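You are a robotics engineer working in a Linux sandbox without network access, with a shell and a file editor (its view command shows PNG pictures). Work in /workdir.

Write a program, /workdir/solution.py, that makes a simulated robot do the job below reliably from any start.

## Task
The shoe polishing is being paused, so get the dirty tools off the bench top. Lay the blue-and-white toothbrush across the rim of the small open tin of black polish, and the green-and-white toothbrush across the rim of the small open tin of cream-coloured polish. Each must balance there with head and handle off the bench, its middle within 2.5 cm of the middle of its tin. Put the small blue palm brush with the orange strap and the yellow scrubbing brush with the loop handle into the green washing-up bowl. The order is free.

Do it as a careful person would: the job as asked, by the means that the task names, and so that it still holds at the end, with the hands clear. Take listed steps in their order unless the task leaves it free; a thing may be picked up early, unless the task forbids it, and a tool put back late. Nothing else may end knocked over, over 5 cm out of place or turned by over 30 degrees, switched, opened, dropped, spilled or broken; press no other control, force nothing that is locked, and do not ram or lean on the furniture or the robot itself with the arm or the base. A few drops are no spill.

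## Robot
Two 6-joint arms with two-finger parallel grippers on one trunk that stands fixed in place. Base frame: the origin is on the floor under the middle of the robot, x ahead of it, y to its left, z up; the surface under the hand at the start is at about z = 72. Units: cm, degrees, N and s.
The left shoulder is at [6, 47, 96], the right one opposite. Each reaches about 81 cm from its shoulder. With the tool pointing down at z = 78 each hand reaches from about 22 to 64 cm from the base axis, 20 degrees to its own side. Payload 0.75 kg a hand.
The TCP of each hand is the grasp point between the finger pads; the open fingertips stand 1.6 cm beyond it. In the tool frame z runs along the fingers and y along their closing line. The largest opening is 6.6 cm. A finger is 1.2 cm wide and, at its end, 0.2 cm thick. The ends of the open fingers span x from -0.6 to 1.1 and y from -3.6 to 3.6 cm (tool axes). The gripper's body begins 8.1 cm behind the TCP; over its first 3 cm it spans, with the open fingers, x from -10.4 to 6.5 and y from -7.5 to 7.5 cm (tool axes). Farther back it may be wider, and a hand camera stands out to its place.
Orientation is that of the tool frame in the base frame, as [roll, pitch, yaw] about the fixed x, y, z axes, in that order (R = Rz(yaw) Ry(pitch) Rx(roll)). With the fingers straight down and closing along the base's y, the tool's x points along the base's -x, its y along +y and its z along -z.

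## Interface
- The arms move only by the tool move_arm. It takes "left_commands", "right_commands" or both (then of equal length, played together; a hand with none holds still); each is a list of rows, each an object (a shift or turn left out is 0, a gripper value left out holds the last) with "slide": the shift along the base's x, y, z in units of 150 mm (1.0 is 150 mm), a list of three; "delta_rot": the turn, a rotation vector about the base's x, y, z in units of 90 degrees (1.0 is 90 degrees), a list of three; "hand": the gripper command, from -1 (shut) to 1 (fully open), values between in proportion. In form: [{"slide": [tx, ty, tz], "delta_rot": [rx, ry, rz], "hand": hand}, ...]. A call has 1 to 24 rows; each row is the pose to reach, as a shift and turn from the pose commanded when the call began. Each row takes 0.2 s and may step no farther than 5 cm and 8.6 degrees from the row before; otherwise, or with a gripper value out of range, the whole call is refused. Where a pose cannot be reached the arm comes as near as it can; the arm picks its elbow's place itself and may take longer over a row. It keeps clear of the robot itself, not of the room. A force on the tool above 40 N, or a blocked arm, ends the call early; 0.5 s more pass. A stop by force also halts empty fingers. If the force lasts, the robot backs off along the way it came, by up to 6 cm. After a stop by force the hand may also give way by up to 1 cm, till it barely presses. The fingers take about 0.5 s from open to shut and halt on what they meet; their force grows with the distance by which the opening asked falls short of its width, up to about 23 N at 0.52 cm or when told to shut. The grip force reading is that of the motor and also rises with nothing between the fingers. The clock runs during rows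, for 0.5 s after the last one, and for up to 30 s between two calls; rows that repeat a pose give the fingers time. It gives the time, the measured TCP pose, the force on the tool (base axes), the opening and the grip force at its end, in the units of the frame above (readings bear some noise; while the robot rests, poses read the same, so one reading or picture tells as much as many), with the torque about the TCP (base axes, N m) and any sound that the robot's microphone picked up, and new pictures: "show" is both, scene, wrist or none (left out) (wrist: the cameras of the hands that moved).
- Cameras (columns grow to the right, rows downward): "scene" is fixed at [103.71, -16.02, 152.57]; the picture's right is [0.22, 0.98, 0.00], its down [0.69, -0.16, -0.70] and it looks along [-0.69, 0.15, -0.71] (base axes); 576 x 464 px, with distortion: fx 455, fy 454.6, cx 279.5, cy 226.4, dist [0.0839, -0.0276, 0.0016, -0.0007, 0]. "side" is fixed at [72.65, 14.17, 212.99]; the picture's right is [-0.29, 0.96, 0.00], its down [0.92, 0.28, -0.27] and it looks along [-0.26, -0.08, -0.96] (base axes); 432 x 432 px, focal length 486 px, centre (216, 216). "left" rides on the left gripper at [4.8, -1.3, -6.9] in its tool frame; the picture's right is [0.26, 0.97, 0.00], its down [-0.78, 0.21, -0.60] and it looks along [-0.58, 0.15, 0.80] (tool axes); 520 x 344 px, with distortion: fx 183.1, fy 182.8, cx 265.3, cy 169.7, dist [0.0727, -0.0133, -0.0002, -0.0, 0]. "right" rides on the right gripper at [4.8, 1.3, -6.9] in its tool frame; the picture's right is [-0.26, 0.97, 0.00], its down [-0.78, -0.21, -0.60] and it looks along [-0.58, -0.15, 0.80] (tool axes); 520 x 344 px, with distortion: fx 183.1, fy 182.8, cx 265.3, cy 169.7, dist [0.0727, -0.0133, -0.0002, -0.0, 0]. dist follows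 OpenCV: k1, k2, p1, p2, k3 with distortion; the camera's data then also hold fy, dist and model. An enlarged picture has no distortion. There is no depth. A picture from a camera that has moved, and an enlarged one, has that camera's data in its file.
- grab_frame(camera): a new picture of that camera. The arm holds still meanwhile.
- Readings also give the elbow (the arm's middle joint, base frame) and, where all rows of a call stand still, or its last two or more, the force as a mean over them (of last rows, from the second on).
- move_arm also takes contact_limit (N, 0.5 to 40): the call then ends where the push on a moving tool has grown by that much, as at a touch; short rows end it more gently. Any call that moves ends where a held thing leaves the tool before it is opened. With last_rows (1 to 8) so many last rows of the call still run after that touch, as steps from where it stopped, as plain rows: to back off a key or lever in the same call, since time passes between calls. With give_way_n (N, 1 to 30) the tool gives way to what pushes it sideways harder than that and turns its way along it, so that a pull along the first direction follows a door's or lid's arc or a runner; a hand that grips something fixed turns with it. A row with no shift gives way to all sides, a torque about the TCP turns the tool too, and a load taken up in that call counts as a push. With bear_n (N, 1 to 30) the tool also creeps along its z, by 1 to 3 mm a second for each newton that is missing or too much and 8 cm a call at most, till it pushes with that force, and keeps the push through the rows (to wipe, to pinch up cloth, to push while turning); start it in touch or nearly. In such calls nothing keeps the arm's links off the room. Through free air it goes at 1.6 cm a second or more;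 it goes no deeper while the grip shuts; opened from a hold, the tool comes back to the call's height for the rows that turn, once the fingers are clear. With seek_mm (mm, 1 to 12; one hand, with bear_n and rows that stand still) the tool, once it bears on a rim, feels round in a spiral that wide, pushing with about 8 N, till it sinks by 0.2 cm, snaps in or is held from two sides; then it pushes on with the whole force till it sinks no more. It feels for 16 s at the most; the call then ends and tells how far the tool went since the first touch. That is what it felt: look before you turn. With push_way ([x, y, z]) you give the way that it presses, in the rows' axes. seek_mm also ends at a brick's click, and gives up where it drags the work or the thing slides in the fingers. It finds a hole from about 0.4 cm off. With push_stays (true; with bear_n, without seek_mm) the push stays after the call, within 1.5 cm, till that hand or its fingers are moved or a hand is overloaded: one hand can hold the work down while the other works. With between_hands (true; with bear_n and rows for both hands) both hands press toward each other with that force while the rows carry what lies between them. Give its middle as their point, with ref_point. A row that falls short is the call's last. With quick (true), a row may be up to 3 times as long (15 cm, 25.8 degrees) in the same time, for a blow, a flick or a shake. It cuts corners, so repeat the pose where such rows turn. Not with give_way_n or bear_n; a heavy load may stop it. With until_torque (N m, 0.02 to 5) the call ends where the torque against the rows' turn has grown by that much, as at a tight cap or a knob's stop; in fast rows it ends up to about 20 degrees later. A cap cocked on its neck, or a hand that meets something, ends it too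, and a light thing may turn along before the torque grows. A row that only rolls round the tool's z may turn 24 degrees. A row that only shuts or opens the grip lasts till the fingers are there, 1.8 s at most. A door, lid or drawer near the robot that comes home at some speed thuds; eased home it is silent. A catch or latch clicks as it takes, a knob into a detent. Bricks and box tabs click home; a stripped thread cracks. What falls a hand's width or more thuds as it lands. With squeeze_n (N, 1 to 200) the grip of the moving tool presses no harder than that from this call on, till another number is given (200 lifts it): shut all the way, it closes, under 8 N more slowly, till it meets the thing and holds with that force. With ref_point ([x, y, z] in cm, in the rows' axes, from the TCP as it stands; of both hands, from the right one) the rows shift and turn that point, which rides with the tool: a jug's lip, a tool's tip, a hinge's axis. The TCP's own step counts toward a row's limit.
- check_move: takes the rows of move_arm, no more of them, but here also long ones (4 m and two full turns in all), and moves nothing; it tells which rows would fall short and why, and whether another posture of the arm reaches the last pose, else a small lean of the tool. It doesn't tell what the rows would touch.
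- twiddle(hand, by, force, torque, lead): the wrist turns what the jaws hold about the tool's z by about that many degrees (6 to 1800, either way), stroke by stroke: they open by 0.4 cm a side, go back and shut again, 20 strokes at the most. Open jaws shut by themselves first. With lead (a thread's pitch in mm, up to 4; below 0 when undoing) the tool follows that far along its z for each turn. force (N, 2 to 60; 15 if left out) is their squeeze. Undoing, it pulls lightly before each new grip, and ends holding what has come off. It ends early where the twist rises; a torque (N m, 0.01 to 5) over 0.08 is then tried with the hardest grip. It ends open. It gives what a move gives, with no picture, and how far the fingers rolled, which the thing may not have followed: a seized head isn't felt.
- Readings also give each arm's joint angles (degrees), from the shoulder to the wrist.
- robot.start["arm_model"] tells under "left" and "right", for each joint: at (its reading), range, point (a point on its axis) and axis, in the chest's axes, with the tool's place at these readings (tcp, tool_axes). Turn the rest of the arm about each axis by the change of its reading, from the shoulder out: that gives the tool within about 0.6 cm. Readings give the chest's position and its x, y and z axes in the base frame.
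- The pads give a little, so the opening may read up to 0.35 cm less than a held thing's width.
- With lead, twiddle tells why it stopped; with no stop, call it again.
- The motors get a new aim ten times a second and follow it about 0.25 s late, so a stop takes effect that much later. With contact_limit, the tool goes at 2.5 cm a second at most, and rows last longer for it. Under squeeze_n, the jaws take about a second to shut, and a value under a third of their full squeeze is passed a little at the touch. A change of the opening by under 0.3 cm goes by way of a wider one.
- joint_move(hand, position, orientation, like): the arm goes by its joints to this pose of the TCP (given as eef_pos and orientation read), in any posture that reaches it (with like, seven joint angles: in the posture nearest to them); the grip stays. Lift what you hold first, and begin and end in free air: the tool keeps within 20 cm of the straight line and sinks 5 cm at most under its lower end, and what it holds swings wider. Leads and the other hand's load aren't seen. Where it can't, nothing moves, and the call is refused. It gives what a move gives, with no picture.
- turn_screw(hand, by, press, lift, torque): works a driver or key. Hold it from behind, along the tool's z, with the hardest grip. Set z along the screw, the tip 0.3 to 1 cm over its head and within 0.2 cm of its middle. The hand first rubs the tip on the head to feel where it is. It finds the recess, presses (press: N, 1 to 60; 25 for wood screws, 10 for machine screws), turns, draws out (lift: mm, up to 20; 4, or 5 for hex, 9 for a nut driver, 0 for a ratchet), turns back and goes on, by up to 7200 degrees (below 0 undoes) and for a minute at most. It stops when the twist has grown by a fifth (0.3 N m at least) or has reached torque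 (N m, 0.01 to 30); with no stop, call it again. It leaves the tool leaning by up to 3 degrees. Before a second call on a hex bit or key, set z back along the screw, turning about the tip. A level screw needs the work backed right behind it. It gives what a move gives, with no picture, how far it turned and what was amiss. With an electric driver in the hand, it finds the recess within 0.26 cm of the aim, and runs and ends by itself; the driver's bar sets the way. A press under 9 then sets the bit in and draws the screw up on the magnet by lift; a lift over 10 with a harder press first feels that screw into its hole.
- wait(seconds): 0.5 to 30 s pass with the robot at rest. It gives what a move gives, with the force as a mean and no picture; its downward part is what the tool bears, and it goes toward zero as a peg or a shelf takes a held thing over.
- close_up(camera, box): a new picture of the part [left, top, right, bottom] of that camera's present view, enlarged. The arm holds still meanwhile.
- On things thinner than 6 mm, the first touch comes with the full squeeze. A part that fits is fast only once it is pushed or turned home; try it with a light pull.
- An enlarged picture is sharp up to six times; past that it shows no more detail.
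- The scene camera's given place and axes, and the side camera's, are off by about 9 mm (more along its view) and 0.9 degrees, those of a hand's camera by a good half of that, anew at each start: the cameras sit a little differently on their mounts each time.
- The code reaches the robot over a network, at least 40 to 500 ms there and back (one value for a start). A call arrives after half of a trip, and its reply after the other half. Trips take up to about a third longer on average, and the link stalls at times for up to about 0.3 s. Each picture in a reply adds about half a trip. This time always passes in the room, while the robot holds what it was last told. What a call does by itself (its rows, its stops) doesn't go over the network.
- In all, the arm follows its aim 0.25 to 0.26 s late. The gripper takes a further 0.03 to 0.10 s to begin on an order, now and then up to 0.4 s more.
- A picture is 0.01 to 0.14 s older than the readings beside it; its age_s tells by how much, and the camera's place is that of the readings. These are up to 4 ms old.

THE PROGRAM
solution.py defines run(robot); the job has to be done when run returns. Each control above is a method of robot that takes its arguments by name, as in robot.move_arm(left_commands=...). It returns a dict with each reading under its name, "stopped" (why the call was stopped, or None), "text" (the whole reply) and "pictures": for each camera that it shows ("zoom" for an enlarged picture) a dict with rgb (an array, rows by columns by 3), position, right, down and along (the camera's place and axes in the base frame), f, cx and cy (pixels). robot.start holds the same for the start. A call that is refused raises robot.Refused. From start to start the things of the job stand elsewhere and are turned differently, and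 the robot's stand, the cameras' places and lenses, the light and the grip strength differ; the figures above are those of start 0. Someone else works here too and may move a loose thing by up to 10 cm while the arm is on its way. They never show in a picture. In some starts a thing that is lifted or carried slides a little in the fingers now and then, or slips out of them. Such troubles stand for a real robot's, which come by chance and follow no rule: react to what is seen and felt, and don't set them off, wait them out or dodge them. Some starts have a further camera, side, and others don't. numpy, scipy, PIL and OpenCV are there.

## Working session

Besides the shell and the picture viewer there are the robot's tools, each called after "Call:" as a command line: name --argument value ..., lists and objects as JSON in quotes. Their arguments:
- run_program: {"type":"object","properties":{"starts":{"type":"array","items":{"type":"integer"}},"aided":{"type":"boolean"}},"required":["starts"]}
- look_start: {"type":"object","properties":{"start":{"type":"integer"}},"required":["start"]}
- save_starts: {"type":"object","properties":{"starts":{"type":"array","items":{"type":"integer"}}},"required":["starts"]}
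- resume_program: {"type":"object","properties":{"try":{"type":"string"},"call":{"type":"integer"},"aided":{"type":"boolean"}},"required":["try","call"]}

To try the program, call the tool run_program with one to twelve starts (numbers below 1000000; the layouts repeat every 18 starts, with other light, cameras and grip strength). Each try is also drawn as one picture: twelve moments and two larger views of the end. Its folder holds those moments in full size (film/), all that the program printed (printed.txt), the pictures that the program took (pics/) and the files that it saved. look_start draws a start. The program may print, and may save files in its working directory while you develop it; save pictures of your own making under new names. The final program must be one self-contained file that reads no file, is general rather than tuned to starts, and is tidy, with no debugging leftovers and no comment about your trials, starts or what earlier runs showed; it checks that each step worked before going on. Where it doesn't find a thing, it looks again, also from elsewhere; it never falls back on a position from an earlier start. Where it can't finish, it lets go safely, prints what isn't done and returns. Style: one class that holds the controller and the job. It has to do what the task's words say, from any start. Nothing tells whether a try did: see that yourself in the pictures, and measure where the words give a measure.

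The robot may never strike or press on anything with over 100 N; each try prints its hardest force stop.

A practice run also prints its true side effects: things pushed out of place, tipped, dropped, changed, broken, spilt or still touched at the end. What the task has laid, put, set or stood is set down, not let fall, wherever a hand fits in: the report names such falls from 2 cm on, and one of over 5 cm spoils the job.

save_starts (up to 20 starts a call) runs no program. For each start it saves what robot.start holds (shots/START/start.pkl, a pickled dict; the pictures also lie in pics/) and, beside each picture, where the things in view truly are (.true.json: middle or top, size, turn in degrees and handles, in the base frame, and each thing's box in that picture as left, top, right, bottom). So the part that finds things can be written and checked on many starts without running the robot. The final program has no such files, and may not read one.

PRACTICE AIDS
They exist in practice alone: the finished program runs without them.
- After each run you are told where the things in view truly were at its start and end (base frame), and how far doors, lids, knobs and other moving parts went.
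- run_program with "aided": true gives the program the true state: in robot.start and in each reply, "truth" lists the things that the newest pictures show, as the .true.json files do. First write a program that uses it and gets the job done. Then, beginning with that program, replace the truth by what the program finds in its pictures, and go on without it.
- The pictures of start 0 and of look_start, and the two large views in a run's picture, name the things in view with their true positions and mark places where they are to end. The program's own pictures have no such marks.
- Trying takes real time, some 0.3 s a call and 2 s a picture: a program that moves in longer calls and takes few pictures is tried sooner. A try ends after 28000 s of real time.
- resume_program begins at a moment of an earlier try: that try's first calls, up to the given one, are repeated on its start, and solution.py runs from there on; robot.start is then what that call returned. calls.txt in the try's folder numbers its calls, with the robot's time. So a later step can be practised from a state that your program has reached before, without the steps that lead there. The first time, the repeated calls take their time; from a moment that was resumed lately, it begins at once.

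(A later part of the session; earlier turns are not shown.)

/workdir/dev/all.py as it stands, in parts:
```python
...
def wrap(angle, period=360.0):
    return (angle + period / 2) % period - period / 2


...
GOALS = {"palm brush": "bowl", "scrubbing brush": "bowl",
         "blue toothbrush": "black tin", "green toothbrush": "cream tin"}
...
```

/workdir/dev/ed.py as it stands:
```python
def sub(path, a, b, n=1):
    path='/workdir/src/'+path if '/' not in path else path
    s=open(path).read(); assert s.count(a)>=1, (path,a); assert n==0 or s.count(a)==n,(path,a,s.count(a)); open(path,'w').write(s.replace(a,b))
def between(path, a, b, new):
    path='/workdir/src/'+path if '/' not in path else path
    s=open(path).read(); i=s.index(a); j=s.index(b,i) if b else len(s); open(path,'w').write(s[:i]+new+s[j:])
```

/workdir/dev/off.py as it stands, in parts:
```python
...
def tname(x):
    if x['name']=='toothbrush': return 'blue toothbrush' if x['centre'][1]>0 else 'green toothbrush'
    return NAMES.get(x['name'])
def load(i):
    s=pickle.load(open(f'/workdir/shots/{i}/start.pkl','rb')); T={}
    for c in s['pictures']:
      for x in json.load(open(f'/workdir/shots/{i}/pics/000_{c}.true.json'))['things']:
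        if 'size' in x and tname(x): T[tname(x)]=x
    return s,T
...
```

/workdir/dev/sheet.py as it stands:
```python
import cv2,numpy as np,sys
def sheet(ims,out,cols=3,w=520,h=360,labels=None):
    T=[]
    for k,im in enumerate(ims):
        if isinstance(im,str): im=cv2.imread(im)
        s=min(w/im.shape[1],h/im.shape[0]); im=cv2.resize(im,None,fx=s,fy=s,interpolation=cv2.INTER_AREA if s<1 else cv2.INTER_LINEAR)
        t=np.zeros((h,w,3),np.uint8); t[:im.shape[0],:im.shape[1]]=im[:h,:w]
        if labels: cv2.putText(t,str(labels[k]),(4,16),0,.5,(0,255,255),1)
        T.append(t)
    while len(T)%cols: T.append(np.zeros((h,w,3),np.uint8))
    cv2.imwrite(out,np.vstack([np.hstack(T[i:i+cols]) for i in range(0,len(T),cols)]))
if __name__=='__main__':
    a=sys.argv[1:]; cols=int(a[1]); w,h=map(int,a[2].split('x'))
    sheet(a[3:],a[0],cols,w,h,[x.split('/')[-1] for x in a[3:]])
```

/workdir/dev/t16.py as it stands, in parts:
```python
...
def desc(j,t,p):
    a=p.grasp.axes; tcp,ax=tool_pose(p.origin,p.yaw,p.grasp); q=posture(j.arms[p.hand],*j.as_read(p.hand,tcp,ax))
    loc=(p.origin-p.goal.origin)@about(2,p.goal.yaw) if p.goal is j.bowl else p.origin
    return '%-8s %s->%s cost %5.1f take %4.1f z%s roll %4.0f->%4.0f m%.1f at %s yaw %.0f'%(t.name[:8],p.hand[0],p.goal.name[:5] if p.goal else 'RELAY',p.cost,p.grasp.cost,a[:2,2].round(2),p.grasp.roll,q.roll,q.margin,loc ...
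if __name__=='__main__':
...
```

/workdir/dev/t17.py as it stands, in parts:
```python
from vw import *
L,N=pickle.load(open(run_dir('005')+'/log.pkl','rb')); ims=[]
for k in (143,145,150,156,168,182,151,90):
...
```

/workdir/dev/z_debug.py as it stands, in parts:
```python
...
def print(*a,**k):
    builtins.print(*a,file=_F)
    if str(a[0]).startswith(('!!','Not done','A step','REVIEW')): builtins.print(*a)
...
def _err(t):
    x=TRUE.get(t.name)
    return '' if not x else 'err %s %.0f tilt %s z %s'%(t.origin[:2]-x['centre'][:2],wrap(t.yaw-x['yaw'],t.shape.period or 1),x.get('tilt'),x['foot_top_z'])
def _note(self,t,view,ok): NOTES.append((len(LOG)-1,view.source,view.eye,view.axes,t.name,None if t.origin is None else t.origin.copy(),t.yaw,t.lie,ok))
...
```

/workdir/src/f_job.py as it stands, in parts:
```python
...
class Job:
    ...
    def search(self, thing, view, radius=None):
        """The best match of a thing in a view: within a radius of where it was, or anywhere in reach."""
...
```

```bash
cd /workdir/dev; export OMP_NUM_THREADS=1; cat > an.py <<'E'
from off import *
import glob,re
for pat in sys.argv[1:]:
  for d in sorted(glob.glob(f'/workdir/runs/{pat}*'),key=lambda s:(s.split('_')[0],int(s.split('start')[1]))):
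    L,N=pickle.load(open(d+'/log.pkl','rb')); print('---',d.split('/')[-1]); last={}
    for k,(n,kw,r) in enumerate(L):
        for x in r.get('truth') or []:
            nm=tname(x) if 'centre' in x else None
            if nm is None and 'centre' in x and 'trigger' not in x['name']: nm=x['name']
            if not nm: continue
            if nm in last:
                k0,y=last[nm]; dd=np.array(x['centre'])-y['centre']
                lift=max(x['foot_top_z'][0],y['foot_top_z'][0])>72.2 if 'foot_top_z' in x else 0
                if np.linalg.norm(dd)>.29 and not(nm in GOALS and lift): print('   moved',nm,'#%d-%d'%(k0,k),dd,'yaw %.0f'%wrap(x.get('yaw',0)-y.get('yaw',0)))
            last[nm]=(k,x)
    txt=open(d+'/dbg.txt').read().splitlines()
    print('   touch',[round(float(l.split()[-1]),1) if l.split()[-1]!='None' else None for l in txt if ' touch ' in l])
    print('   plans',[re.search(r'cost \S+ take \S+',l).group(0)[5:].replace(' take ','/') for l in txt if l.startswith('PLAN')])
    for l in txt:
        m=re.search(r' load .* at \[(.*?)\].* err \[(.*?)\] (\S+) tilt (\S+) z \[(.*?),',l)
        if m:
            at=[float(v) for v in m.group(1).split()]; e=[float(v) for v in m.group(2).split()]; dz=float(m.group(5))-at[2]
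            if np.hypot(*e)>.8 or abs(dz)>1.2 or float(m.group(4))>13: print('  ',l[:150])
        if l.startswith('!!') or 'stopped' in l: print('  ',l[:170])
E
python3 an.py 007
```

```text
--- 007_start5
   moved scrubbing brush #46-47 [-0.4 -6.6  0. ] yaw -3
   moved cream lace #98-98 [0.2 0.2 0.5] yaw 0
   moved black canvas shoe #83-98 [6.2 9.2 0. ] yaw -175
   moved cream lace #98-99 [-0.2 -0.2 -0.5] yaw 0
   moved cream lace #99-99 [0.2 0.2 0.5] yaw 0
   moved cream lace #99-100 [-0.2 -0.2 -0.5] yaw 0
   moved cream lace #100-100 [0.2 0.2 0.5] yaw 0
   moved cream lace #100-101 [-0.2 -0.2 -0.5] yaw 0
   moved cream lace #101-101 [0.2 0.2 0.5] yaw 0
   moved cream lace #101-102 [-0.2 -0.2 -0.5] yaw 0
   moved cream lace #102-102 [0.2 0.2 0.5] yaw 0
   moved cream lace #102-103 [-0.2 -0.2 -0.5] yaw 0
   moved cream lace #103-103 [0.2 0.2 0.5] yaw 0
   moved cream lace #103-104 [-0.2 -0.2 -0.5] yaw 0
   moved cream lace #104-104 [0.2 0.2 0.5] yaw 0
   moved cream lace #104-105 [-0.2 -0.2 -0.5] yaw 0
   moved cream lace #105-105 [0.2 0.2 0.5] yaw 0
   moved cream lace #105-106 [-0.2 -0.2 -0.5] yaw 0
   moved cream lace #106-106 [0.2 0.2 0.5] yaw 0
   moved cream lace #106-107 [-0.2 -0.2 -0.5] yaw 0
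   moved cream lace #107-107 [0.2 0.2 0.5] yaw 0
   moved cream lace #107-108 [-0.2 -0.2 -0.5] yaw 0
   moved cream lace #108-108 [0.2 0.2 0.5] yaw 0
   moved cream lace #108-109 [-0.2 -0.2 -0.5] yaw 0
   moved cream lace #109-109 [0.2 0.2 0.5] yaw 0
   moved cream lace #109-110 [-0.2 -0.2 -0.5] yaw 0
   moved cream lace #110-110 [0.2 0.2 0.5] yaw 0
   moved cream lace #110-111 [-0.2 -0.2 -0.5] yaw 0
   moved cream lace #111-111 [0.2 0.2 0.5] yaw 0
   moved cream lace #111-112 [-0.2 -0.2 -0.5] yaw 0
   moved cream lace #112-112 [0.2 0.2 0.5] yaw 0
   moved cream lace #112-113 [-0.2 -0.2 -0.5] yaw 0
   moved cream lace #113-113 [0.2 0.2 0.5] yaw 0
   moved black canvas shoe #113-118 [-6.2 -9.2  0. ] yaw 175
   touch [None, 0.1, None, -0.3, 0.0, -0.1, -0.0, -0.0]
   plans ['3.5/0.0', '0.5/0.1', '0.6/0.1', '0.0/0.0', '0.1/0.1']
   !! #48 pick RuntimeError the scrubbing brush has moved
--- 007_start6
   moved blue toothbrush #90-91 [-0.4  0.   0.1] yaw 1
   moved black canvas shoe #93-93 [6.2 9.2 0. ] yaw -175
   moved white lace #93-93 [2.2 0.1 0.7] yaw 0
   moved black canvas shoe #93-94 [-6.2 -9.2  0. ] yaw 175
   moved black canvas shoe #94-94 [6.2 9.2 0. ] yaw -175
   moved white lace #93-94 [-2.2 -0.1 -0.7] yaw 0
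   moved white lace #94-94 [2.2 0.1 0.7] yaw 0
   moved black canvas shoe #94-95 [-6.2 -9.2  0. ] yaw 175
   moved black canvas shoe #95-95 [6.2 9.2 0. ] yaw -175
   moved white lace #94-95 [-2.2 -0.1 -0.7] yaw 0
   moved white lace #95-95 [2.2 0.1 0.7] yaw 0
   moved black canvas shoe #95-96 [-6.2 -9.2  0. ] yaw 175
   moved black canvas shoe #96-96 [6.2 9.2 0. ] yaw -175
   moved white lace #95-96 [-2.2 -0.1 -0.7] yaw 0
   moved white lace #96-96 [2.2 0.1 0.7] yaw 0
   moved black canvas shoe #96-97 [-6.2 -9.2  0. ] yaw 175
   moved black canvas shoe #97-97 [6.2 9.2 0. ] yaw -175
   moved white lace #96-97 [-2.2 -0.1 -0.7] yaw 0
   moved white lace #97-97 [2.2 0.1 0.7] yaw 0
   moved black canvas shoe #97-98 [-6.2 -9.2  0. ] yaw 175
   moved black canvas shoe #98-98 [6.2 9.2 0. ] yaw -175
   moved white lace #97-98 [-2.2 -0.1 -0.7] yaw 0
   moved white lace #98-98 [2.2 0.1 0.7] yaw 0
   moved black canvas shoe #98-99 [-6.2 -9.2  0. ] yaw 175
   moved black canvas shoe #99-99 [6.2 9.2 0. ] yaw -175
   moved white lace #98-99 [-2.2 -0.1 -0.7] yaw 0
   moved white lace #99-99 [2.2 0.1 0.7] yaw 0
   moved black canvas shoe #99-100 [-6.2 -9.2  0. ] yaw 175
   moved black canvas shoe #100-100 [6.2 9.2 0. ] yaw -175
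   moved white lace #99-100 [-2.2 -0.1 -0.7] yaw 0
   moved white lace #100-100 [2.2 0.1 0.7] yaw 0
   moved black canvas shoe #100-101 [-6.2 -9.2  0. ] yaw 175
   moved black canvas shoe #101-101 [6.2 9.2 0. ] yaw -175
   moved white lace #100-101 [-2.2 -0.1 -0.7] yaw 0
   moved white lace #101-101 [2.2 0.1 0.7] yaw 0
   moved black canvas shoe #101-102 [-6.2 -9.2  0. ] yaw 175
   moved black canvas shoe #102-102 [6.2 9.2 0. ] yaw -175
   moved white lace #101-102 [-2.2 -0.1 -0.7] yaw 0
   moved white lace #102-102 [2.2 0.1 0.7] yaw 0
   moved black canvas shoe #102-103 [-6.2 -9.2  0. ] yaw 175
   moved black canvas shoe #103-103 [6.2 9.2 0. ] yaw -175
   moved white lace #102-103 [-2.2 -0.1 -0.7] yaw 0
   moved white lace #103-103 [2.2 0.1 0.7] yaw 0
   moved black canvas shoe #103-104 [-6.2 -9.2  0. ] yaw 175
   moved black canvas shoe #104-104 [6.2 9.2 0. ] yaw -175
   moved white lace #103-104 [-2.2 -0.1 -0.7] yaw 0
   moved white lace #104-104 [2.2 0.1 0.7] yaw 0
   moved black canvas shoe #104-105 [-6.2 -9.2  0. ] yaw 175
   moved black canvas shoe #105-105 [6.2 9.2 0. ] yaw -175
   moved white lace #104-105 [-2.2 -0.1 -0.7] yaw 0
   moved black canvas shoe #105-106 [-6.2 -9.2  0. ] yaw 175
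   moved black canvas shoe #106-106 [6.2 9.2 0. ] yaw -175
   moved white lace #106-106 [2.2 0.1 0.7] yaw 0
   moved black canvas shoe #106-107 [-6.2 -9.2  0. ] yaw 175
   moved black canvas shoe #107-107 [6.2 9.2 0. ] yaw -175
   moved white lace #106-107 [-2.2 -0.1 -0.7] yaw 0
   moved white lace #107-107 [2.2 0.1 0.7] yaw 0
   moved black canvas shoe #107-126 [-6.2 -9.2  0. ] yaw 175
   moved black canvas shoe #126-126 [6.2 9.2 0. ] yaw -175
   moved black canvas shoe #126-127 [-6.2 -9.2  0. ] yaw 175
   moved black canvas shoe #127-127 [6.2 9.2 0. ] yaw -175
   moved black canvas shoe #127-128 [-6.2 -9.2  0. ] yaw 175
   touch [None, -0.1, None, -0.1, -0.0, -0.1, -0.2, 0.3]
   plans ['1.1/0.0', '1.1/0.1', '0.0/0.0', '1.5/0.4']
--- 007_start7
   moved palm brush #7-8 [3.6 8.1 0. ] yaw -9
   moved black canvas shoe #34-34 [6.2 9.2 0. ] yaw -175
   moved black canvas shoe #34-35 [-6.2 -9.2  0. ] yaw 175
   moved black canvas shoe #35-35 [6.2 9.2 0. ] yaw -175
   moved black canvas shoe #35-36 [-6.2 -9.2  0. ] yaw 175
   moved black canvas shoe #36-36 [6.2 9.2 0. ] yaw -175
   moved black canvas shoe #36-37 [-6.2 -9.2  0. ] yaw 175
   moved black canvas shoe #37-37 [6.2 9.2 0. ] yaw -175
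   moved black canvas shoe #37-38 [-6.2 -9.2  0. ] yaw 175
   moved black canvas shoe #38-38 [6.2 9.2 0. ] yaw -175
   moved black canvas shoe #38-39 [-6.2 -9.2  0. ] yaw 175
   moved black canvas shoe #39-39 [6.2 9.2 0. ] yaw -175
   moved black canvas shoe #39-40 [-6.2 -9.2  0. ] yaw 175
   moved black canvas shoe #40-40 [6.2 9.2 0. ] yaw -175
   moved black canvas shoe #40-41 [-6.2 -9.2  0. ] yaw 175
   moved black canvas shoe #41-41 [6.2 9.2 0. ] yaw -175
   moved black canvas shoe #41-42 [-6.2 -9.2  0. ] yaw 175
   moved black canvas shoe #42-42 [6.2 9.2 0. ] yaw -175
   moved black canvas shoe #42-43 [-6.2 -9.2  0. ] yaw 175
   moved black canvas shoe #43-43 [6.2 9.2 0. ] yaw -175
   moved black canvas shoe #43-44 [-6.2 -9.2  0. ] yaw 175
   moved black canvas shoe #44-44 [6.2 9.2 0. ] yaw -175
   moved black canvas shoe #44-45 [-6.2 -9.2  0. ] yaw 175
   moved black canvas shoe #45-45 [6.2 9.2 0. ] yaw -175
   moved black canvas shoe #45-46 [-6.2 -9.2  0. ] yaw 175
   moved black canvas shoe #46-46 [6.2 9.2 0. ] yaw -175
   moved black canvas shoe #46-47 [-6.2 -9.2  0. ] yaw 175
   moved black canvas shoe #47-47 [6.2 9.2 0. ] yaw -175
   moved black canvas shoe #47-48 [-6.2 -9.2  0. ] yaw 175
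   moved black canvas shoe #48-48 [6.2 9.2 0. ] yaw -175
   moved black canvas shoe #48-49 [-6.2 -9.2  0. ] yaw 175
   moved black canvas shoe #49-103 [6.2 9.2 0. ] yaw -175
   moved black canvas shoe #105-105 [-6.2 -9.2  0. ] yaw 175
   moved black canvas shoe #105-106 [6.2 9.2 0. ] yaw -175
   moved black canvas shoe #106-106 [-6.2 -9.2  0. ] yaw 175
   moved black canvas shoe #106-107 [6.2 9.2 0. ] yaw -175
   moved black canvas shoe #107-107 [-6.2 -9.2  0. ] yaw 175
   moved black canvas shoe #107-108 [6.2 9.2 0. ] yaw -175
   moved black canvas shoe #108-108 [-6.2 -9.2  0. ] yaw 175
   moved black canvas shoe #108-109 [6.2 9.2 0. ] yaw -175
   moved black canvas shoe #111-111 [-6.2 -9.2  0. ] yaw 175
   moved black canvas shoe #111-112 [6.2 9.2 0. ] yaw -175
   moved black canvas shoe #112-112 [-6.2 -9.2  0. ] yaw 175
   moved black canvas shoe #112-113 [6.2 9.2 0. ] yaw -175
   moved black canvas shoe #113-113 [-6.2 -9.2  0. ] yaw 175
   moved black canvas shoe #113-114 [6.2 9.2 0. ] yaw -175
   moved black canvas shoe #114-114 [-6.2 -9.2  0. ] yaw 175
   moved black canvas shoe #114-115 [6.2 9.2 0. ] yaw -175
   moved black canvas shoe #117-122 [-6.2 -9.2  0. ] yaw 175
   moved green toothbrush #131-132 [-0.4  0.   0.1] yaw 0
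   touch [None, 0.0, None, -0.4, 0.1, -0.1, 0.1, -0.2]
   plans ['2.3/1.0', '2.1/1.0', '0.9/0.1', '0.0/0.0', '0.6/0.4']
   !! #9 pick RuntimeError the palm brush has moved
--- 007_start8
   moved black canvas shoe #24-24 [6.2 9.2 0. ] yaw -175
   moved black canvas shoe #24-25 [-6.2 -9.2  0. ] yaw 175
   moved black canvas shoe #25-25 [6.2 9.2 0. ] yaw -175
   moved black canvas shoe #25-26 [-6.2 -9.2  0. ] yaw 175
   moved black canvas shoe #26-26 [6.2 9.2 0. ] yaw -175
   moved black canvas shoe #26-27 [-6.2 -9.2  0. ] yaw 175
   moved black canvas shoe #27-27 [6.2 9.2 0. ] yaw -175
   moved black canvas shoe #27-28 [-6.2 -9.2  0. ] yaw 175
   moved black canvas shoe #28-28 [6.2 9.2 0. ] yaw -175
   moved black canvas shoe #28-29 [-6.2 -9.2  0. ] yaw 175
   moved black canvas shoe #29-29 [6.2 9.2 0. ] yaw -175
   moved black canvas shoe #29-30 [-6.2 -9.2  0. ] yaw 175
   moved black canvas shoe #30-30 [6.2 9.2 0. ] yaw -175
   moved black canvas shoe #30-31 [-6.2 -9.2  0. ] yaw 175
   moved black canvas shoe #31-31 [6.2 9.2 0. ] yaw -175
   moved black canvas shoe #31-32 [-6.2 -9.2  0. ] yaw 175
   moved black canvas shoe #32-32 [6.2 9.2 0. ] yaw -175
   moved black canvas shoe #32-33 [-6.2 -9.2  0. ] yaw 175
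   moved black canvas shoe #33-33 [6.2 9.2 0. ] yaw -175
   moved bowl #33-34 [ 0.2 -0.4  0. ] yaw -1
   moved black canvas shoe #33-34 [-6.2 -9.2  0. ] yaw 175
   moved black canvas shoe #34-34 [6.2 9.2 0. ] yaw -175
   moved black canvas shoe #34-35 [-6.2 -9.2  0. ] yaw 175
   moved black canvas shoe #35-35 [6.2 9.2 0. ] yaw -175
   moved black canvas shoe #35-36 [-6.2 -9.2  0. ] yaw 175
   moved black canvas shoe #36-36 [6.2 9.2 0. ] yaw -175
   moved black canvas shoe #36-37 [-6.2 -9.2  0. ] yaw 175
   moved black canvas shoe #37-37 [6.2 9.2 0. ] yaw -175
   moved black canvas shoe #37-38 [-6.2 -9.2  0. ] yaw 175
   moved blue toothbrush #92-93 [-0.4  0.   0.1] yaw 1
   moved black canvas shoe #38-95 [6.2 9.2 0. ] yaw -175
   moved black canvas shoe #95-95 [-6.2 -9.2  0. ] yaw 175
   moved black canvas shoe #95-96 [6.2 9.2 0. ] yaw -175
   moved black canvas shoe #96-96 [-6.2 -9.2  0. ] yaw 175
   moved black canvas shoe #96-97 [6.2 9.2 0. ] yaw -175
   moved black canvas shoe #97-97 [-6.2 -9.2  0. ] yaw 175
   moved black canvas shoe #97-98 [6.2 9.2 0. ] yaw -175
   moved black canvas shoe #98-98 [-6.2 -9.2  0. ] yaw 175
   moved black canvas shoe #98-99 [6.2 9.2 0. ] yaw -175
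   moved black canvas shoe #99-99 [-6.2 -9.2  0. ] yaw 175
   moved black canvas shoe #99-100 [6.2 9.2 0. ] yaw -175
   moved black canvas shoe #100-100 [-6.2 -9.2  0. ] yaw 175
   moved black canvas shoe #100-101 [6.2 9.2 0. ] yaw -175
   moved black canvas shoe #101-101 [-6.2 -9.2  0. ] yaw 175
   moved black canvas shoe #101-102 [6.2 9.2 0. ] yaw -175
   moved black canvas shoe #102-102 [-6.2 -9.2  0. ] yaw 175
   moved black canvas shoe #102-103 [6.2 9.2 0. ] yaw -175
   moved black canvas shoe #103-103 [-6.2 -9.2  0. ] yaw 175
   moved black canvas shoe #103-104 [6.2 9.2 0. ] yaw -175
   moved black canvas shoe #104-104 [-6.2 -9.2  0. ] yaw 175
   moved black canvas shoe #104-105 [6.2 9.2 0. ] yaw -175
   moved black canvas shoe #105-105 [-6.2 -9.2  0. ] yaw 175
   moved black canvas shoe #105-106 [6.2 9.2 0. ] yaw -175
   moved black canvas shoe #106-106 [-6.2 -9.2  0. ] yaw 175
   moved black canvas shoe #106-107 [6.2 9.2 0. ] yaw -175
   moved black canvas shoe #107-107 [-6.2 -9.2  0. ] yaw 175
   moved black canvas shoe #107-108 [6.2 9.2 0. ] yaw -175
   moved black canvas shoe #108-108 [-6.2 -9.2  0. ] yaw 175
   moved black canvas shoe #108-109 [6.2 9.2 0. ] yaw -175
   moved black canvas shoe #109-109 [-6.2 -9.2  0. ] yaw 175
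   touch [None, -0.5, None, 0.0, 0.0, -0.1, -0.0, -0.1]
   plans ['1.9/0.4', '4.2/0.4', '0.0/0.0', '0.0/0.0']
     #59 load scene at [32.31  5.22 88.46] w 2.37 err [ 0.01 -0.28] -0 tilt 11 z [86.5, 97.9]
--- 007_start9
   moved black canvas shoe #27-27 [6.2 9.2 0. ] yaw -175
   moved black canvas shoe #27-28 [-6.2 -9.2  0. ] yaw 175
   moved black canvas shoe #28-28 [6.2 9.2 0. ] yaw -175
   moved black canvas shoe #28-29 [-6.2 -9.2  0. ] yaw 175
   moved black canvas shoe #29-29 [6.2 9.2 0. ] yaw -175
   moved black canvas shoe #29-30 [-6.2 -9.2  0. ] yaw 175
   moved black canvas shoe #30-30 [6.2 9.2 0. ] yaw -175
   moved black canvas shoe #30-31 [-6.2 -9.2  0. ] yaw 175
   moved black canvas shoe #31-31 [6.2 9.2 0. ] yaw -175
   moved black canvas shoe #31-32 [-6.2 -9.2  0. ] yaw 175
   moved black canvas shoe #32-32 [6.2 9.2 0. ] yaw -175
   moved black canvas shoe #32-33 [-6.2 -9.2  0. ] yaw 175
   moved black canvas shoe #33-33 [6.2 9.2 0. ] yaw -175
   moved black canvas shoe #33-34 [-6.2 -9.2  0. ] yaw 175
   moved black canvas shoe #34-34 [6.2 9.2 0. ] yaw -175
   moved black canvas shoe #34-35 [-6.2 -9.2  0. ] yaw 175
   moved black canvas shoe #35-35 [6.2 9.2 0. ] yaw -175
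   moved black canvas shoe #35-36 [-6.2 -9.2  0. ] yaw 175
   moved black canvas shoe #36-36 [6.2 9.2 0. ] yaw -175
   moved black canvas shoe #36-37 [-6.2 -9.2  0. ] yaw 175
   moved black canvas shoe #37-37 [6.2 9.2 0. ] yaw -175
   moved black canvas shoe #37-38 [-6.2 -9.2  0. ] yaw 175
   moved black canvas shoe #38-38 [6.2 9.2 0. ] yaw -175
   moved black canvas shoe #38-39 [-6.2 -9.2  0. ] yaw 175
   moved black canvas shoe #39-39 [6.2 9.2 0. ] yaw -175
   moved black canvas shoe #39-40 [-6.2 -9.2  0. ] yaw 175
   moved black canvas shoe #40-40 [6.2 9.2 0. ] yaw -175
   moved bowl #40-41 [0.1 0.5 0. ] yaw 1
   moved black canvas shoe #40-41 [-6.2 -9.2  0. ] yaw 175
   moved black canvas shoe #41-41 [6.2 9.2 0. ] yaw -175
   moved black canvas shoe #41-42 [-6.2 -9.2  0. ] yaw 175
   moved black canvas shoe #42-42 [6.2 9.2 0. ] yaw -175
   moved black canvas shoe #42-43 [-6.2 -9.2  0. ] yaw 175
   moved black canvas shoe #43-43 [6.2 9.2 0. ] yaw -175
   moved black canvas shoe #43-44 [-6.2 -9.2  0. ] yaw 175
   moved black canvas shoe #44-44 [6.2 9.2 0. ] yaw -175
   moved black canvas shoe #44-45 [-6.2 -9.2  0. ] yaw 175
   moved scrubbing brush #50-51 [4.3 5.9 0. ] yaw 0
   moved black canvas shoe #45-113 [6.2 9.2 0. ] yaw -175
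   moved black canvas shoe #113-113 [-6.2 -9.2  0. ] yaw 175
   moved black canvas shoe #113-114 [6.2 9.2 0. ] yaw -175
   moved black canvas shoe #114-114 [-6.2 -9.2  0. ] yaw 175
   moved black canvas shoe #114-115 [6.2 9.2 0. ] yaw -175
   moved black canvas shoe #115-115 [-6.2 -9.2  0. ] yaw 175
   moved black canvas shoe #115-116 [6.2 9.2 0. ] yaw -175
   moved black canvas shoe #116-116 [-6.2 -9.2  0. ] yaw 175
   moved black canvas shoe #116-117 [6.2 9.2 0. ] yaw -175
   moved black canvas shoe #117-117 [-6.2 -9.2  0. ] yaw 175
   moved black canvas shoe #117-118 [6.2 9.2 0. ] yaw -175
   moved black canvas shoe #118-118 [-6.2 -9.2  0. ] yaw 175
   moved black canvas shoe #118-119 [6.2 9.2 0. ] yaw -175
   moved black canvas shoe #119-119 [-6.2 -9.2  0. ] yaw 175
   moved black canvas shoe #119-120 [6.2 9.2 0. ] yaw -175
   moved black canvas shoe #120-120 [-6.2 -9.2  0. ] yaw 175
   moved black canvas shoe #120-121 [6.2 9.2 0. ] yaw -175
   moved black canvas shoe #121-121 [-6.2 -9.2  0. ] yaw 175
   moved black canvas shoe #121-122 [6.2 9.2 0. ] yaw -175
   moved black canvas shoe #122-122 [-6.2 -9.2  0. ] yaw 175
   moved black canvas shoe #122-123 [6.2 9.2 0. ] yaw -175
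   moved black canvas shoe #123-123 [-6.2 -9.2  0. ] yaw 175
   moved black canvas shoe #123-124 [6.2 9.2 0. ] yaw -175
   moved black canvas shoe #124-124 [-6.2 -9.2  0. ] yaw 175
   moved black canvas shoe #124-125 [6.2 9.2 0. ] yaw -175
   moved black canvas shoe #125-125 [-6.2 -9.2  0. ] yaw 175
   moved black canvas shoe #125-126 [6.2 9.2 0. ] yaw -175
   moved black canvas shoe #126-126 [-6.2 -9.2  0. ] yaw 175
   moved black canvas shoe #126-127 [6.2 9.2 0. ] yaw -175
   moved black canvas shoe #127-127 [-6.2 -9.2  0. ] yaw 175
   moved black canvas shoe #127-128 [6.2 9.2 0. ] yaw -175
   moved black canvas shoe #128-128 [-6.2 -9.2  0. ] yaw 175
   touch [None, -0.9, None, -0.2, -0.0, -0.1, 0.3, -0.4]
   plans ['1.5/0.5', '1.8/0.4', '5.7/2.9', '0.0/0.0', '1.4/0.4']
     #24 load scene at [45.16  2.19 90.99] w 4.71 err [0.46 0.69] -1 tilt 2 z [91.3, 94.5]
   !! #52 pick RuntimeError the scrubbing brush has moved
     #73 load scene at [34.5   2.36 90.8 ] w 2.29 err [ 0.6  -0.64] 0 tilt 1 z [90.8, 99.3]
--- 007_start10
   moved palm brush #7-8 [4.1 5.5 0. ] yaw -1
   moved scrubbing brush #72-73 [ 0.2  0.2 -0.1] yaw 0
   moved blue toothbrush #102-103 [-0.3  0.   0.1] yaw 0
   moved black canvas shoe #87-105 [6.1 9.2 0. ] yaw -175
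   moved black canvas shoe #105-105 [-6.1 -9.2  0. ] yaw 175
   moved white lace #105-105 [2.2 0.1 0.7] yaw 0
   moved black canvas shoe #105-106 [6.1 9.2 0. ] yaw -175
   moved black canvas shoe #106-106 [-6.1 -9.2  0. ] yaw 175
   moved white lace #105-106 [-2.2 -0.1 -0.7] yaw 0
   moved white lace #106-106 [2.2 0.1 0.7] yaw 0
   moved black canvas shoe #106-107 [6.1 9.2 0. ] yaw -175
   moved black canvas shoe #107-107 [-6.1 -9.2  0. ] yaw 175
   moved white lace #106-107 [-2.2 -0.1 -0.7] yaw 0
   moved white lace #107-107 [2.2 0.1 0.7] yaw 0
   moved black canvas shoe #107-108 [6.1 9.2 0. ] yaw -175
   moved black canvas shoe #108-108 [-6.1 -9.2  0. ] yaw 175
   moved white lace #107-108 [-2.2 -0.1 -0.7] yaw 0
   moved white lace #108-108 [2.2 0.1 0.7] yaw 0
   moved black canvas shoe #109-109 [6.1 9.2 0. ] yaw -175
   moved white lace #108-109 [-2.2 -0.1 -0.7] yaw 0
   moved white lace #109-109 [2.2 0.1 0.7] yaw 0
   moved black canvas shoe #109-110 [-6.1 -9.2  0. ] yaw 175
   moved black canvas shoe #110-110 [6.1 9.2 0. ] yaw -175
   moved white lace #109-110 [-2.2 -0.1 -0.7] yaw 0
   moved white lace #110-110 [2.2 0.1 0.7] yaw 0
   moved black canvas shoe #110-111 [-6.1 -9.2  0. ] yaw 175
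   moved black canvas shoe #111-111 [6.1 9.2 0. ] yaw -175
   moved white lace #110-111 [-2.2 -0.1 -0.7] yaw 0
   moved white lace #111-111 [2.2 0.1 0.7] yaw 0
   moved black canvas shoe #111-112 [-6.1 -9.2  0. ] yaw 175
   moved black canvas shoe #112-112 [6.1 9.2 0. ] yaw -175
   moved white lace #111-112 [-2.2 -0.1 -0.7] yaw 0
   moved white lace #112-112 [2.2 0.1 0.7] yaw 0
   moved black canvas shoe #113-113 [-6.1 -9.2  0. ] yaw 175
   moved white lace #112-113 [-2.2 -0.1 -0.7] yaw 0
   moved white lace #113-113 [2.2 0.1 0.7] yaw 0
   moved black canvas shoe #113-114 [6.1 9.2 0. ] yaw -175
   moved black canvas shoe #114-114 [-6.1 -9.2  0. ] yaw 175
   moved white lace #113-114 [-2.2 -0.1 -0.7] yaw 0
   moved white lace #114-114 [2.2 0.1 0.7] yaw 0
   moved black canvas shoe #114-115 [6.1 9.2 0. ] yaw -175
   moved black canvas shoe #115-115 [-6.1 -9.2  0. ] yaw 175
   moved white lace #114-115 [-2.2 -0.1 -0.7] yaw 0
   moved white lace #115-115 [2.2 0.1 0.7] yaw 0
   moved black canvas shoe #115-116 [6.1 9.2 0. ] yaw -175
   moved black canvas shoe #116-116 [-6.1 -9.2  0. ] yaw 175
   moved white lace #115-116 [-2.2 -0.1 -0.7] yaw 0
   moved white lace #116-116 [2.2 0.1 0.7] yaw 0
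   moved black canvas shoe #116-117 [6.1 9.2 0. ] yaw -175
   moved black canvas shoe #117-117 [-6.1 -9.2  0. ] yaw 175
   moved white lace #116-117 [-2.2 -0.1 -0.7] yaw 0
   moved white lace #117-117 [2.2 0.1 0.7] yaw 0
   moved black canvas shoe #117-118 [6.1 9.2 0. ] yaw -175
   moved black canvas shoe #118-118 [-6.1 -9.2  0. ] yaw 175
   moved white lace #117-118 [-2.2 -0.1 -0.7] yaw 0
   moved white lace #118-118 [2.2 0.1 0.7] yaw 0
   moved black canvas shoe #118-119 [6.1 9.2 0. ] yaw -175
   moved black canvas shoe #119-119 [-6.1 -9.2  0. ] yaw 175
   moved white lace #118-119 [-2.2 -0.1 -0.7] yaw 0
   moved white lace #119-119 [2.2 0.1 0.7] yaw 0
   touch [None, -0.4, None, -0.3, -0.0, 0.6, 0.0, -0.0]
   plans ['2.9/0.0', '3.3/0.0', '2.7/0.4', '0.0/0.0', '1.6/1.3']
   !! #9 pick RuntimeError the palm brush has moved
     #106 load left at [52.59 20.3  79.65] w 1.24 err [ 0.49 -0.1 ] 0 tilt 14 z [76.6, 82.3]
--- 007_start11
   moved cream lace #99-99 [0.3 0.2 0.5] yaw 0
   moved cream lace #99-100 [-0.3 -0.2 -0.5] yaw 0
   moved cream lace #100-100 [0.3 0.2 0.5] yaw 0
   moved cream lace #100-101 [-0.3 -0.2 -0.5] yaw 0
   moved cream lace #101-101 [0.3 0.2 0.5] yaw 0
   moved cream lace #101-102 [-0.3 -0.2 -0.5] yaw 0
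   moved cream lace #102-102 [0.3 0.2 0.5] yaw 0
   moved cream lace #102-103 [-0.3 -0.2 -0.5] yaw 0
   moved cream lace #103-103 [0.3 0.2 0.5] yaw 0
   moved cream lace #103-104 [-0.3 -0.2 -0.5] yaw 0
   moved cream lace #104-104 [0.3 0.2 0.5] yaw 0
   moved cream lace #104-105 [-0.3 -0.2 -0.5] yaw 0
   moved cream lace #105-105 [0.3 0.2 0.5] yaw 0
   moved cream lace #105-106 [-0.3 -0.2 -0.5] yaw 0
   moved cream lace #106-106 [0.3 0.2 0.5] yaw 0
   moved cream lace #106-107 [-0.3 -0.2 -0.5] yaw 0
   moved cream lace #107-107 [0.3 0.2 0.5] yaw 0
   moved cream lace #107-108 [-0.3 -0.2 -0.5] yaw 0
   moved cream lace #108-108 [0.3 0.2 0.5] yaw 0
   moved cream lace #108-109 [-0.3 -0.2 -0.5] yaw 0
   moved cream lace #109-109 [0.3 0.2 0.5] yaw 0
   moved cream lace #109-110 [-0.3 -0.2 -0.5] yaw 0
   moved cream lace #110-110 [0.3 0.2 0.5] yaw 0
   moved cream lace #110-111 [-0.3 -0.2 -0.5] yaw 0
   moved cream lace #111-111 [0.3 0.2 0.5] yaw 0
   moved cream lace #111-112 [-0.3 -0.2 -0.5] yaw 0
   moved cream lace #112-112 [0.3 0.2 0.5] yaw 0
   moved cream lace #112-113 [-0.3 -0.2 -0.5] yaw 0
   moved cream lace #113-113 [0.3 0.2 0.5] yaw 0
   moved cream lace #113-114 [-0.3 -0.2 -0.5] yaw 0
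   moved cream lace #114-114 [0.3 0.2 0.5] yaw 0
   touch [None, -0.6, None, -0.4, -0.0, -0.0, 0.0, -0.1]
   plans ['12.8/7.0', '2.9/0.4', '0.0/0.0', '0.0/0.0']
--- 007_start12
   moved cream lace #77-77 [0.2 0.2 0.5] yaw 0
   moved cream lace #77-78 [-0.2 -0.2 -0.5] yaw 0
   moved cream lace #78-78 [0.2 0.2 0.5] yaw 0
   moved cream lace #78-79 [-0.2 -0.2 -0.5] yaw 0
   moved cream lace #79-79 [0.2 0.2 0.5] yaw 0
   moved cream lace #79-80 [-0.2 -0.2 -0.5] yaw 0
   moved cream lace #80-80 [0.2 0.2 0.5] yaw 0
   moved cream lace #80-81 [-0.2 -0.2 -0.5] yaw 0
   moved cream lace #81-81 [0.2 0.2 0.5] yaw 0
   moved cream lace #81-82 [-0.2 -0.2 -0.5] yaw 0
   moved cream lace #82-82 [0.2 0.2 0.5] yaw 0
   moved cream lace #82-83 [-0.2 -0.2 -0.5] yaw 0
   moved cream lace #83-83 [0.2 0.2 0.5] yaw 0
   moved cream lace #83-84 [-0.2 -0.2 -0.5] yaw 0
   moved cream lace #84-84 [0.2 0.2 0.5] yaw 0
   moved cream lace #84-85 [-0.2 -0.2 -0.5] yaw 0
   moved cream lace #85-85 [0.2 0.2 0.5] yaw 0
   moved cream lace #85-86 [-0.2 -0.2 -0.5] yaw 0
   moved cream lace #86-86 [0.2 0.2 0.5] yaw 0
   moved cream lace #86-87 [-0.2 -0.2 -0.5] yaw 0
   moved cream lace #87-87 [0.2 0.2 0.5] yaw 0
   moved blue toothbrush #87-88 [-0.3  0.   0.1] yaw 0
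   moved cream lace #87-88 [-0.2 -0.2 -0.5] yaw 0
   moved cream lace #88-88 [0.2 0.2 0.5] yaw 0
   moved cream lace #88-89 [-0.2 -0.2 -0.5] yaw 0
   moved cream lace #89-89 [0.2 0.2 0.5] yaw 0
   moved cream lace #89-90 [-0.2 -0.2 -0.5] yaw 0
   moved cream lace #90-90 [0.2 0.2 0.5] yaw 0
   moved black canvas shoe #74-91 [6.2 9.2 0. ] yaw -175
   moved black canvas shoe #91-91 [-6.2 -9.2  0. ] yaw 175
   moved white lace #91-91 [2.2 0.1 0.7] yaw 0
   moved black canvas shoe #91-92 [6.2 9.2 0. ] yaw -175
   moved white lace #91-92 [-2.2 -0.1 -0.7] yaw 0
   moved black canvas shoe #92-92 [-6.2 -9.2  0. ] yaw 175
   moved white lace #92-92 [2.2 0.1 0.7] yaw 0
   moved black canvas shoe #92-93 [6.2 9.2 0. ] yaw -175
   moved white lace #92-93 [-2.2 -0.1 -0.7] yaw 0
   moved black canvas shoe #93-93 [-6.2 -9.2  0. ] yaw 175
   moved white lace #93-93 [2.2 0.1 0.7] yaw 0
   moved black canvas shoe #93-94 [6.2 9.2 0. ] yaw -175
   moved white lace #93-94 [-2.2 -0.1 -0.7] yaw 0
   moved black canvas shoe #94-94 [-6.2 -9.2  0. ] yaw 175
   moved white lace #94-94 [2.2 0.1 0.7] yaw 0
   moved white lace #94-95 [-2.2 -0.1 -0.7] yaw 0
   moved black canvas shoe #94-95 [6.2 9.2 0. ] yaw -175
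   moved black canvas shoe #95-95 [-6.2 -9.2  0. ] yaw 175
   moved white lace #95-95 [2.2 0.1 0.7] yaw 0
   moved white lace #95-96 [-2.2 -0.1 -0.7] yaw 0
   moved black canvas shoe #95-96 [6.2 9.2 0. ] yaw -175
   moved black canvas shoe #96-96 [-6.2 -9.2  0. ] yaw 175
   moved white lace #96-96 [2.2 0.1 0.7] yaw 0
   moved white lace #96-97 [-2.2 -0.1 -0.7] yaw 0
   moved black canvas shoe #96-97 [6.2 9.2 0. ] yaw -175
   moved black canvas shoe #97-97 [-6.2 -9.2  0. ] yaw 175
   moved white lace #97-97 [2.2 0.1 0.7] yaw 0
   moved white lace #97-98 [-2.2 -0.1 -0.7] yaw 0
   moved black canvas shoe #97-98 [6.2 9.2 0. ] yaw -175
   moved black canvas shoe #98-98 [-6.2 -9.2  0. ] yaw 175
   moved white lace #98-98 [2.2 0.1 0.7] yaw 0
   moved white lace #98-99 [-2.2 -0.1 -0.7] yaw 0
   moved black canvas shoe #98-99 [6.2 9.2 0. ] yaw -175
   moved black canvas shoe #99-99 [-6.2 -9.2  0. ] yaw 175
   moved white lace #99-99 [2.2 0.1 0.7] yaw 0
   moved white lace #99-100 [-2.2 -0.1 -0.7] yaw 0
   moved black canvas shoe #99-100 [6.2 9.2 0. ] yaw -175
   moved black canvas shoe #100-100 [-6.2 -9.2  0. ] yaw 175
   moved white lace #100-100 [2.2 0.1 0.7] yaw 0
   moved white lace #100-101 [-2.2 -0.1 -0.7] yaw 0
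   moved black canvas shoe #100-101 [6.2 9.2 0. ] yaw -175
   moved black canvas shoe #101-101 [-6.2 -9.2  0. ] yaw 175
   moved white lace #101-101 [2.2 0.1 0.7] yaw 0
   moved black canvas shoe #101-102 [6.2 9.2 0. ] yaw -175
   moved white lace #101-102 [-2.2 -0.1 -0.7] yaw 0
   moved black canvas shoe #102-102 [-6.2 -9.2  0. ] yaw 175
   moved white lace #102-102 [2.2 0.1 0.7] yaw 0
   moved black canvas shoe #102-103 [6.2 9.2 0. ] yaw -175
   moved white lace #102-103 [-2.2 -0.1 -0.7] yaw 0
   moved black canvas shoe #103-103 [-6.2 -9.2  0. ] yaw 175
   moved white lace #103-103 [2.2 0.1 0.7] yaw 0
   moved black canvas shoe #103-104 [6.2 9.2 0. ] yaw -175
   moved white lace #103-104 [-2.2 -0.1 -0.7] yaw 0
   moved black canvas shoe #104-104 [-6.2 -9.2  0. ] yaw 175
   moved white lace #104-104 [2.2 0.1 0.7] yaw 0
   touch [None, -0.1, None, -0.0, 0.1, -0.1, 0.1, -0.0]
   plans ['0.9/0.1', '1.8/0.4', '0.0/0.0', '2.2/1.0']
```

```bash
cd /workdir/dev; export OMP_NUM_THREADS=1; python3 - <<'E'
from ed import *
sub('/workdir/dev/an.py',"            if nm is None and 'centre' in x and 'trigger' not in x['name']: nm=x['name']\n","            if nm is None and x['name'] in('sponge','bamboo lacing stick'): nm=x['name']\n")
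sub('/workdir/dev/an.py',"np.linalg.norm(dd)>.29 and","np.linalg.norm(dd)>(1 if nm in GOALS else .29) and")
E
cd ..; for s in 8 9; do grep -A32 -m1 "picked" runs/007_start$s/dbg.txt | cut -c1-130 | grep -v "n3 d\[.*-0.35\]"; done
```

```text
  picked, width 4.71
  spot cost 1.6 [44.78  5.59 72.5 ] 1
      #17 t37.3 l n11 d[-0. -0. 16.] ->[28.93, 35.02, 93.84] F[-1.6, -1.0, -9.6] w4.71 
      #18 t42.9 l n22 d[ 15.12 -27.62   0.23] ->[44.35, 7.5, 94.16] F[-14.4, 19.2, -5.3] w4.45 
      #19 t44.2 l n3 d[ 0.29 -1.79  0.  ] ->[44.59, 5.69, 94.18] F[-15.4, 20.6, -4.6] w4.45 
      #20 t45.5 l n3 d[-0.26 -0.1  -1.72] ->[44.29, 5.56, 90.79] F[16.9, -21.4, 1.0] w4.45 
  #21 load scene at [44.7   5.61 88.83] w 4.45 err [0.   0.31] 1 tilt 2 z [89.9, 93.1]
  #21 seen scene bowl [36.73  5.41 72.  ] 2 q0.78 v0.74 c1.00  err [ 0.36 -0.08] 0 tilt 0 z [72.0, 87.0] [-0.74  0.03 -0.19 -0.05 
  spot cost 0.5 [44.66  5.6  72.5 ] 1
      #22 t49.0 l n5 d[-0.09  0.04 -3.5 ] ->[44.12, 5.75, 87.36] F[14.0, -17.6, -1.1] w4.45 
      #23 t50.8 l n5 d[ 0.08 -0.15 -3.5 ] ->[44.36, 5.3, 85.92] F[3.0, -5.0, 5.3] w4.45 
      #24 t52.5 l n5 d[-0.16  0.3  -3.5 ] ->[44.09, 5.68, 82.21] F[-3.4, 4.7, 2.7] w4.45 
      #25 t54.2 l n5 d[ 0.11 -0.09 -3.5 ] ->[44.19, 5.49, 78.91] F[3.0, -5.5, 4.2] w4.45 
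      #26 t55.9 l n5 d[ 0.01  0.1  -3.35] ->[44.1, 5.63, 75.59] F[2.6, -5.5, 3.9] w4.45 
      #32 t63.7 l n3 d[-0.    0.    0.66] ->[44.32, 5.45, 73.97] F[-7.5, 9.9, 2.8] w4.45 
      #33 t65.0 l n3 d[-0.    0.    0.32] ->[44.23, 5.57, 73.97] F[-7.2, 9.4, 0.8] w4.45 
  #33 touch -0.49637368000607296
      #34 t67.1 l n2 d[0 0 0] ->[44.23, 5.66, 74.02] F[-4.7, 6.7, 0.3] w6.60 
      #35 t68.8 l n5 d[-0.  0.  5.] ->[43.96, 6.02, 77.13] F[0.6, -0.5, -7.9] w6.60 
      #36 t70.2 l n3 d[ 0.27 -0.36  1.89] ->[44.31, 5.53, 79.03] F[1.1, -0.9, -7.4] w6.60 
  #37 seen left palm brush [44.86  5.22 72.5 ] 0 q0.91 v1.00 c0.72  err [0.16 0.12] 0 tilt 0 z [72.4, 75.3] [-1.16 -0.99 -0.33  0.
== #37 palm brush done t 70.2 cpu 12
PLAN scrubbing brush right bowl cost 4.2 take 0.4 [-0.1  0.   7.2] [ 0.28  0.   -0.96] [32.66  5.31 72.5 ] 46
      #38 t73.3 l n9 d[-0.  0. 12.] ->[44.61, 5.1, 91.01] F[-2.3, 3.5, -8.2] w6.60 
      #39 t78.4 l n22 d[-11.32  32.11   9.21] ->[33.62, 36.77, 102.19] F[5.1, -3.2, -4.9] w6.60 
      #40 t80.7 l n8 d[-0.31  7.82  5.78] ->[33.4, 44.54, 108.02] F[0.9, -1.1, -8.5] w6.60 
      #41 t81.8 r n2 d[0 0 0] ->[32.88, -45.16, 106.38] F[1.7, -0.2, -0.2] w6.60 
      #42 t85.9 r n17 d[ -0.55  10.98 -14.53] ->[32.25, -34.31, 92.16] F[-4.6, -4.8, 0.2] w6.60 
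  picked, width 4.71
  spot cost 1.3 [45.03  2.29 72.5 ] 341
      #21 t44.8 l n11 d[-0. -0. 16.] ->[37.23, 33.64, 93.63] F[0.2, 0.2, -9.8] w4.71 
      #22 t48.5 l n15 d[  7.48 -31.39   0.45] ->[45.01, 2.26, 94.51] F[-18.3, 23.6, -6.0] w4.71 
      #23 t49.8 l n3 d[-0.29 -0.03 -1.98] ->[44.83, 2.14, 93.02] F[4.5, -3.1, 6.7] w4.71 
  #24 load scene at [45.16  2.19 90.99] w 4.71 err [0.46 0.69] -1 tilt 2 z [91.3, 94.5]
  #24 seen scene bowl [38.48  2.9  72.  ] 12 q0.59 v0.76 c1.00  err [ 0.52 -0.14] -1 tilt 0 z [72.0, 87.0] [ 0.58  0.15 -0.08 -0.2
  spot cost 1.2 [45.    2.29 72.5 ] 341
      #25 t53.3 l n5 d[-0.14  0.09 -3.5 ] ->[44.64, 2.18, 89.62] F[3.4, -3.9, 5.4] w4.71 
      #26 t55.0 l n5 d[ 0.05  0.05 -3.5 ] ->[44.53, 2.34, 86.05] F[0.5, -0.2, 4.9] w4.71 
      #27 t56.8 l n5 d[ 0.16 -0.11 -3.5 ] ->[44.81, 2.28, 82.57] F[3.7, -2.8, 5.4] w4.71 
      #28 t58.5 l n5 d[-0.12 -0.05 -3.5 ] ->[44.65, 2.24, 78.99] F[0.7, -0.2, 5.2] w4.59 
      #29 t60.2 l n5 d[ 0.04 -0.01 -3.36] ->[44.5, 2.26, 75.47] F[-6.3, 7.3, 4.8] w4.59 
      #38 t72.0 l n3 d[-0.   -0.    0.66] ->[44.73, 2.28, 73.59] F[5.0, -3.7, 3.0] w4.62 
      #39 t73.4 l n3 d[-0.   -0.    0.33] ->[44.71, 2.29, 73.58] F[13.7, -16.5, 1.0] w4.62 
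      #40 t74.7 l n3 d[-0.   -0.    0.22] ->[44.67, 2.33, 73.57] F[8.0, -7.9, 0.1] w4.62 
  #40 touch -0.9286503302464411
      #41 t76.0 l n2 d[0 0 0] ->[44.45, 2.2, 73.64] F[4.3, -6.4, 0.9] w6.58 
      #42 t77.7 l n5 d[-0. -0.  5.] ->[43.94, 2.78, 76.67] F[13.7, -17.9, -8.3] w6.60 
      #43 t79.0 l n3 d[ 0.51 -0.58  1.97] ->[44.32, 2.26, 78.32] F[9.4, -12.6, -6.3] w6.60 
  #44 seen left palm brush [45.28  3.52 72.5 ] 138 q0.71 v0.84 c0.56  err [0.87 1.12] -26 tilt 0 z [72.4, 75.3] [-1.39 -2.71  3.14
== #44 palm brush done t 79.0 cpu 12
PLAN scrubbing brush right bowl cost 1.8 take 0.4 [-0.9  0.   7.2] [-0.28  0.   -0.96] [34.31  2.2  72.5 ] 236
      #45 t82.3 l n10 d[-0. -0. 14.] ->[44.89, 1.54, 92.07] F[-2.1, 1.5, -8.1] w6.60 
      #46 t87.4 l n22 d[-10.91  32.81   5.9 ] ->[34.31, 34.06, 100.56] F[12.1, -6.7, 0.1] w6.60 
```

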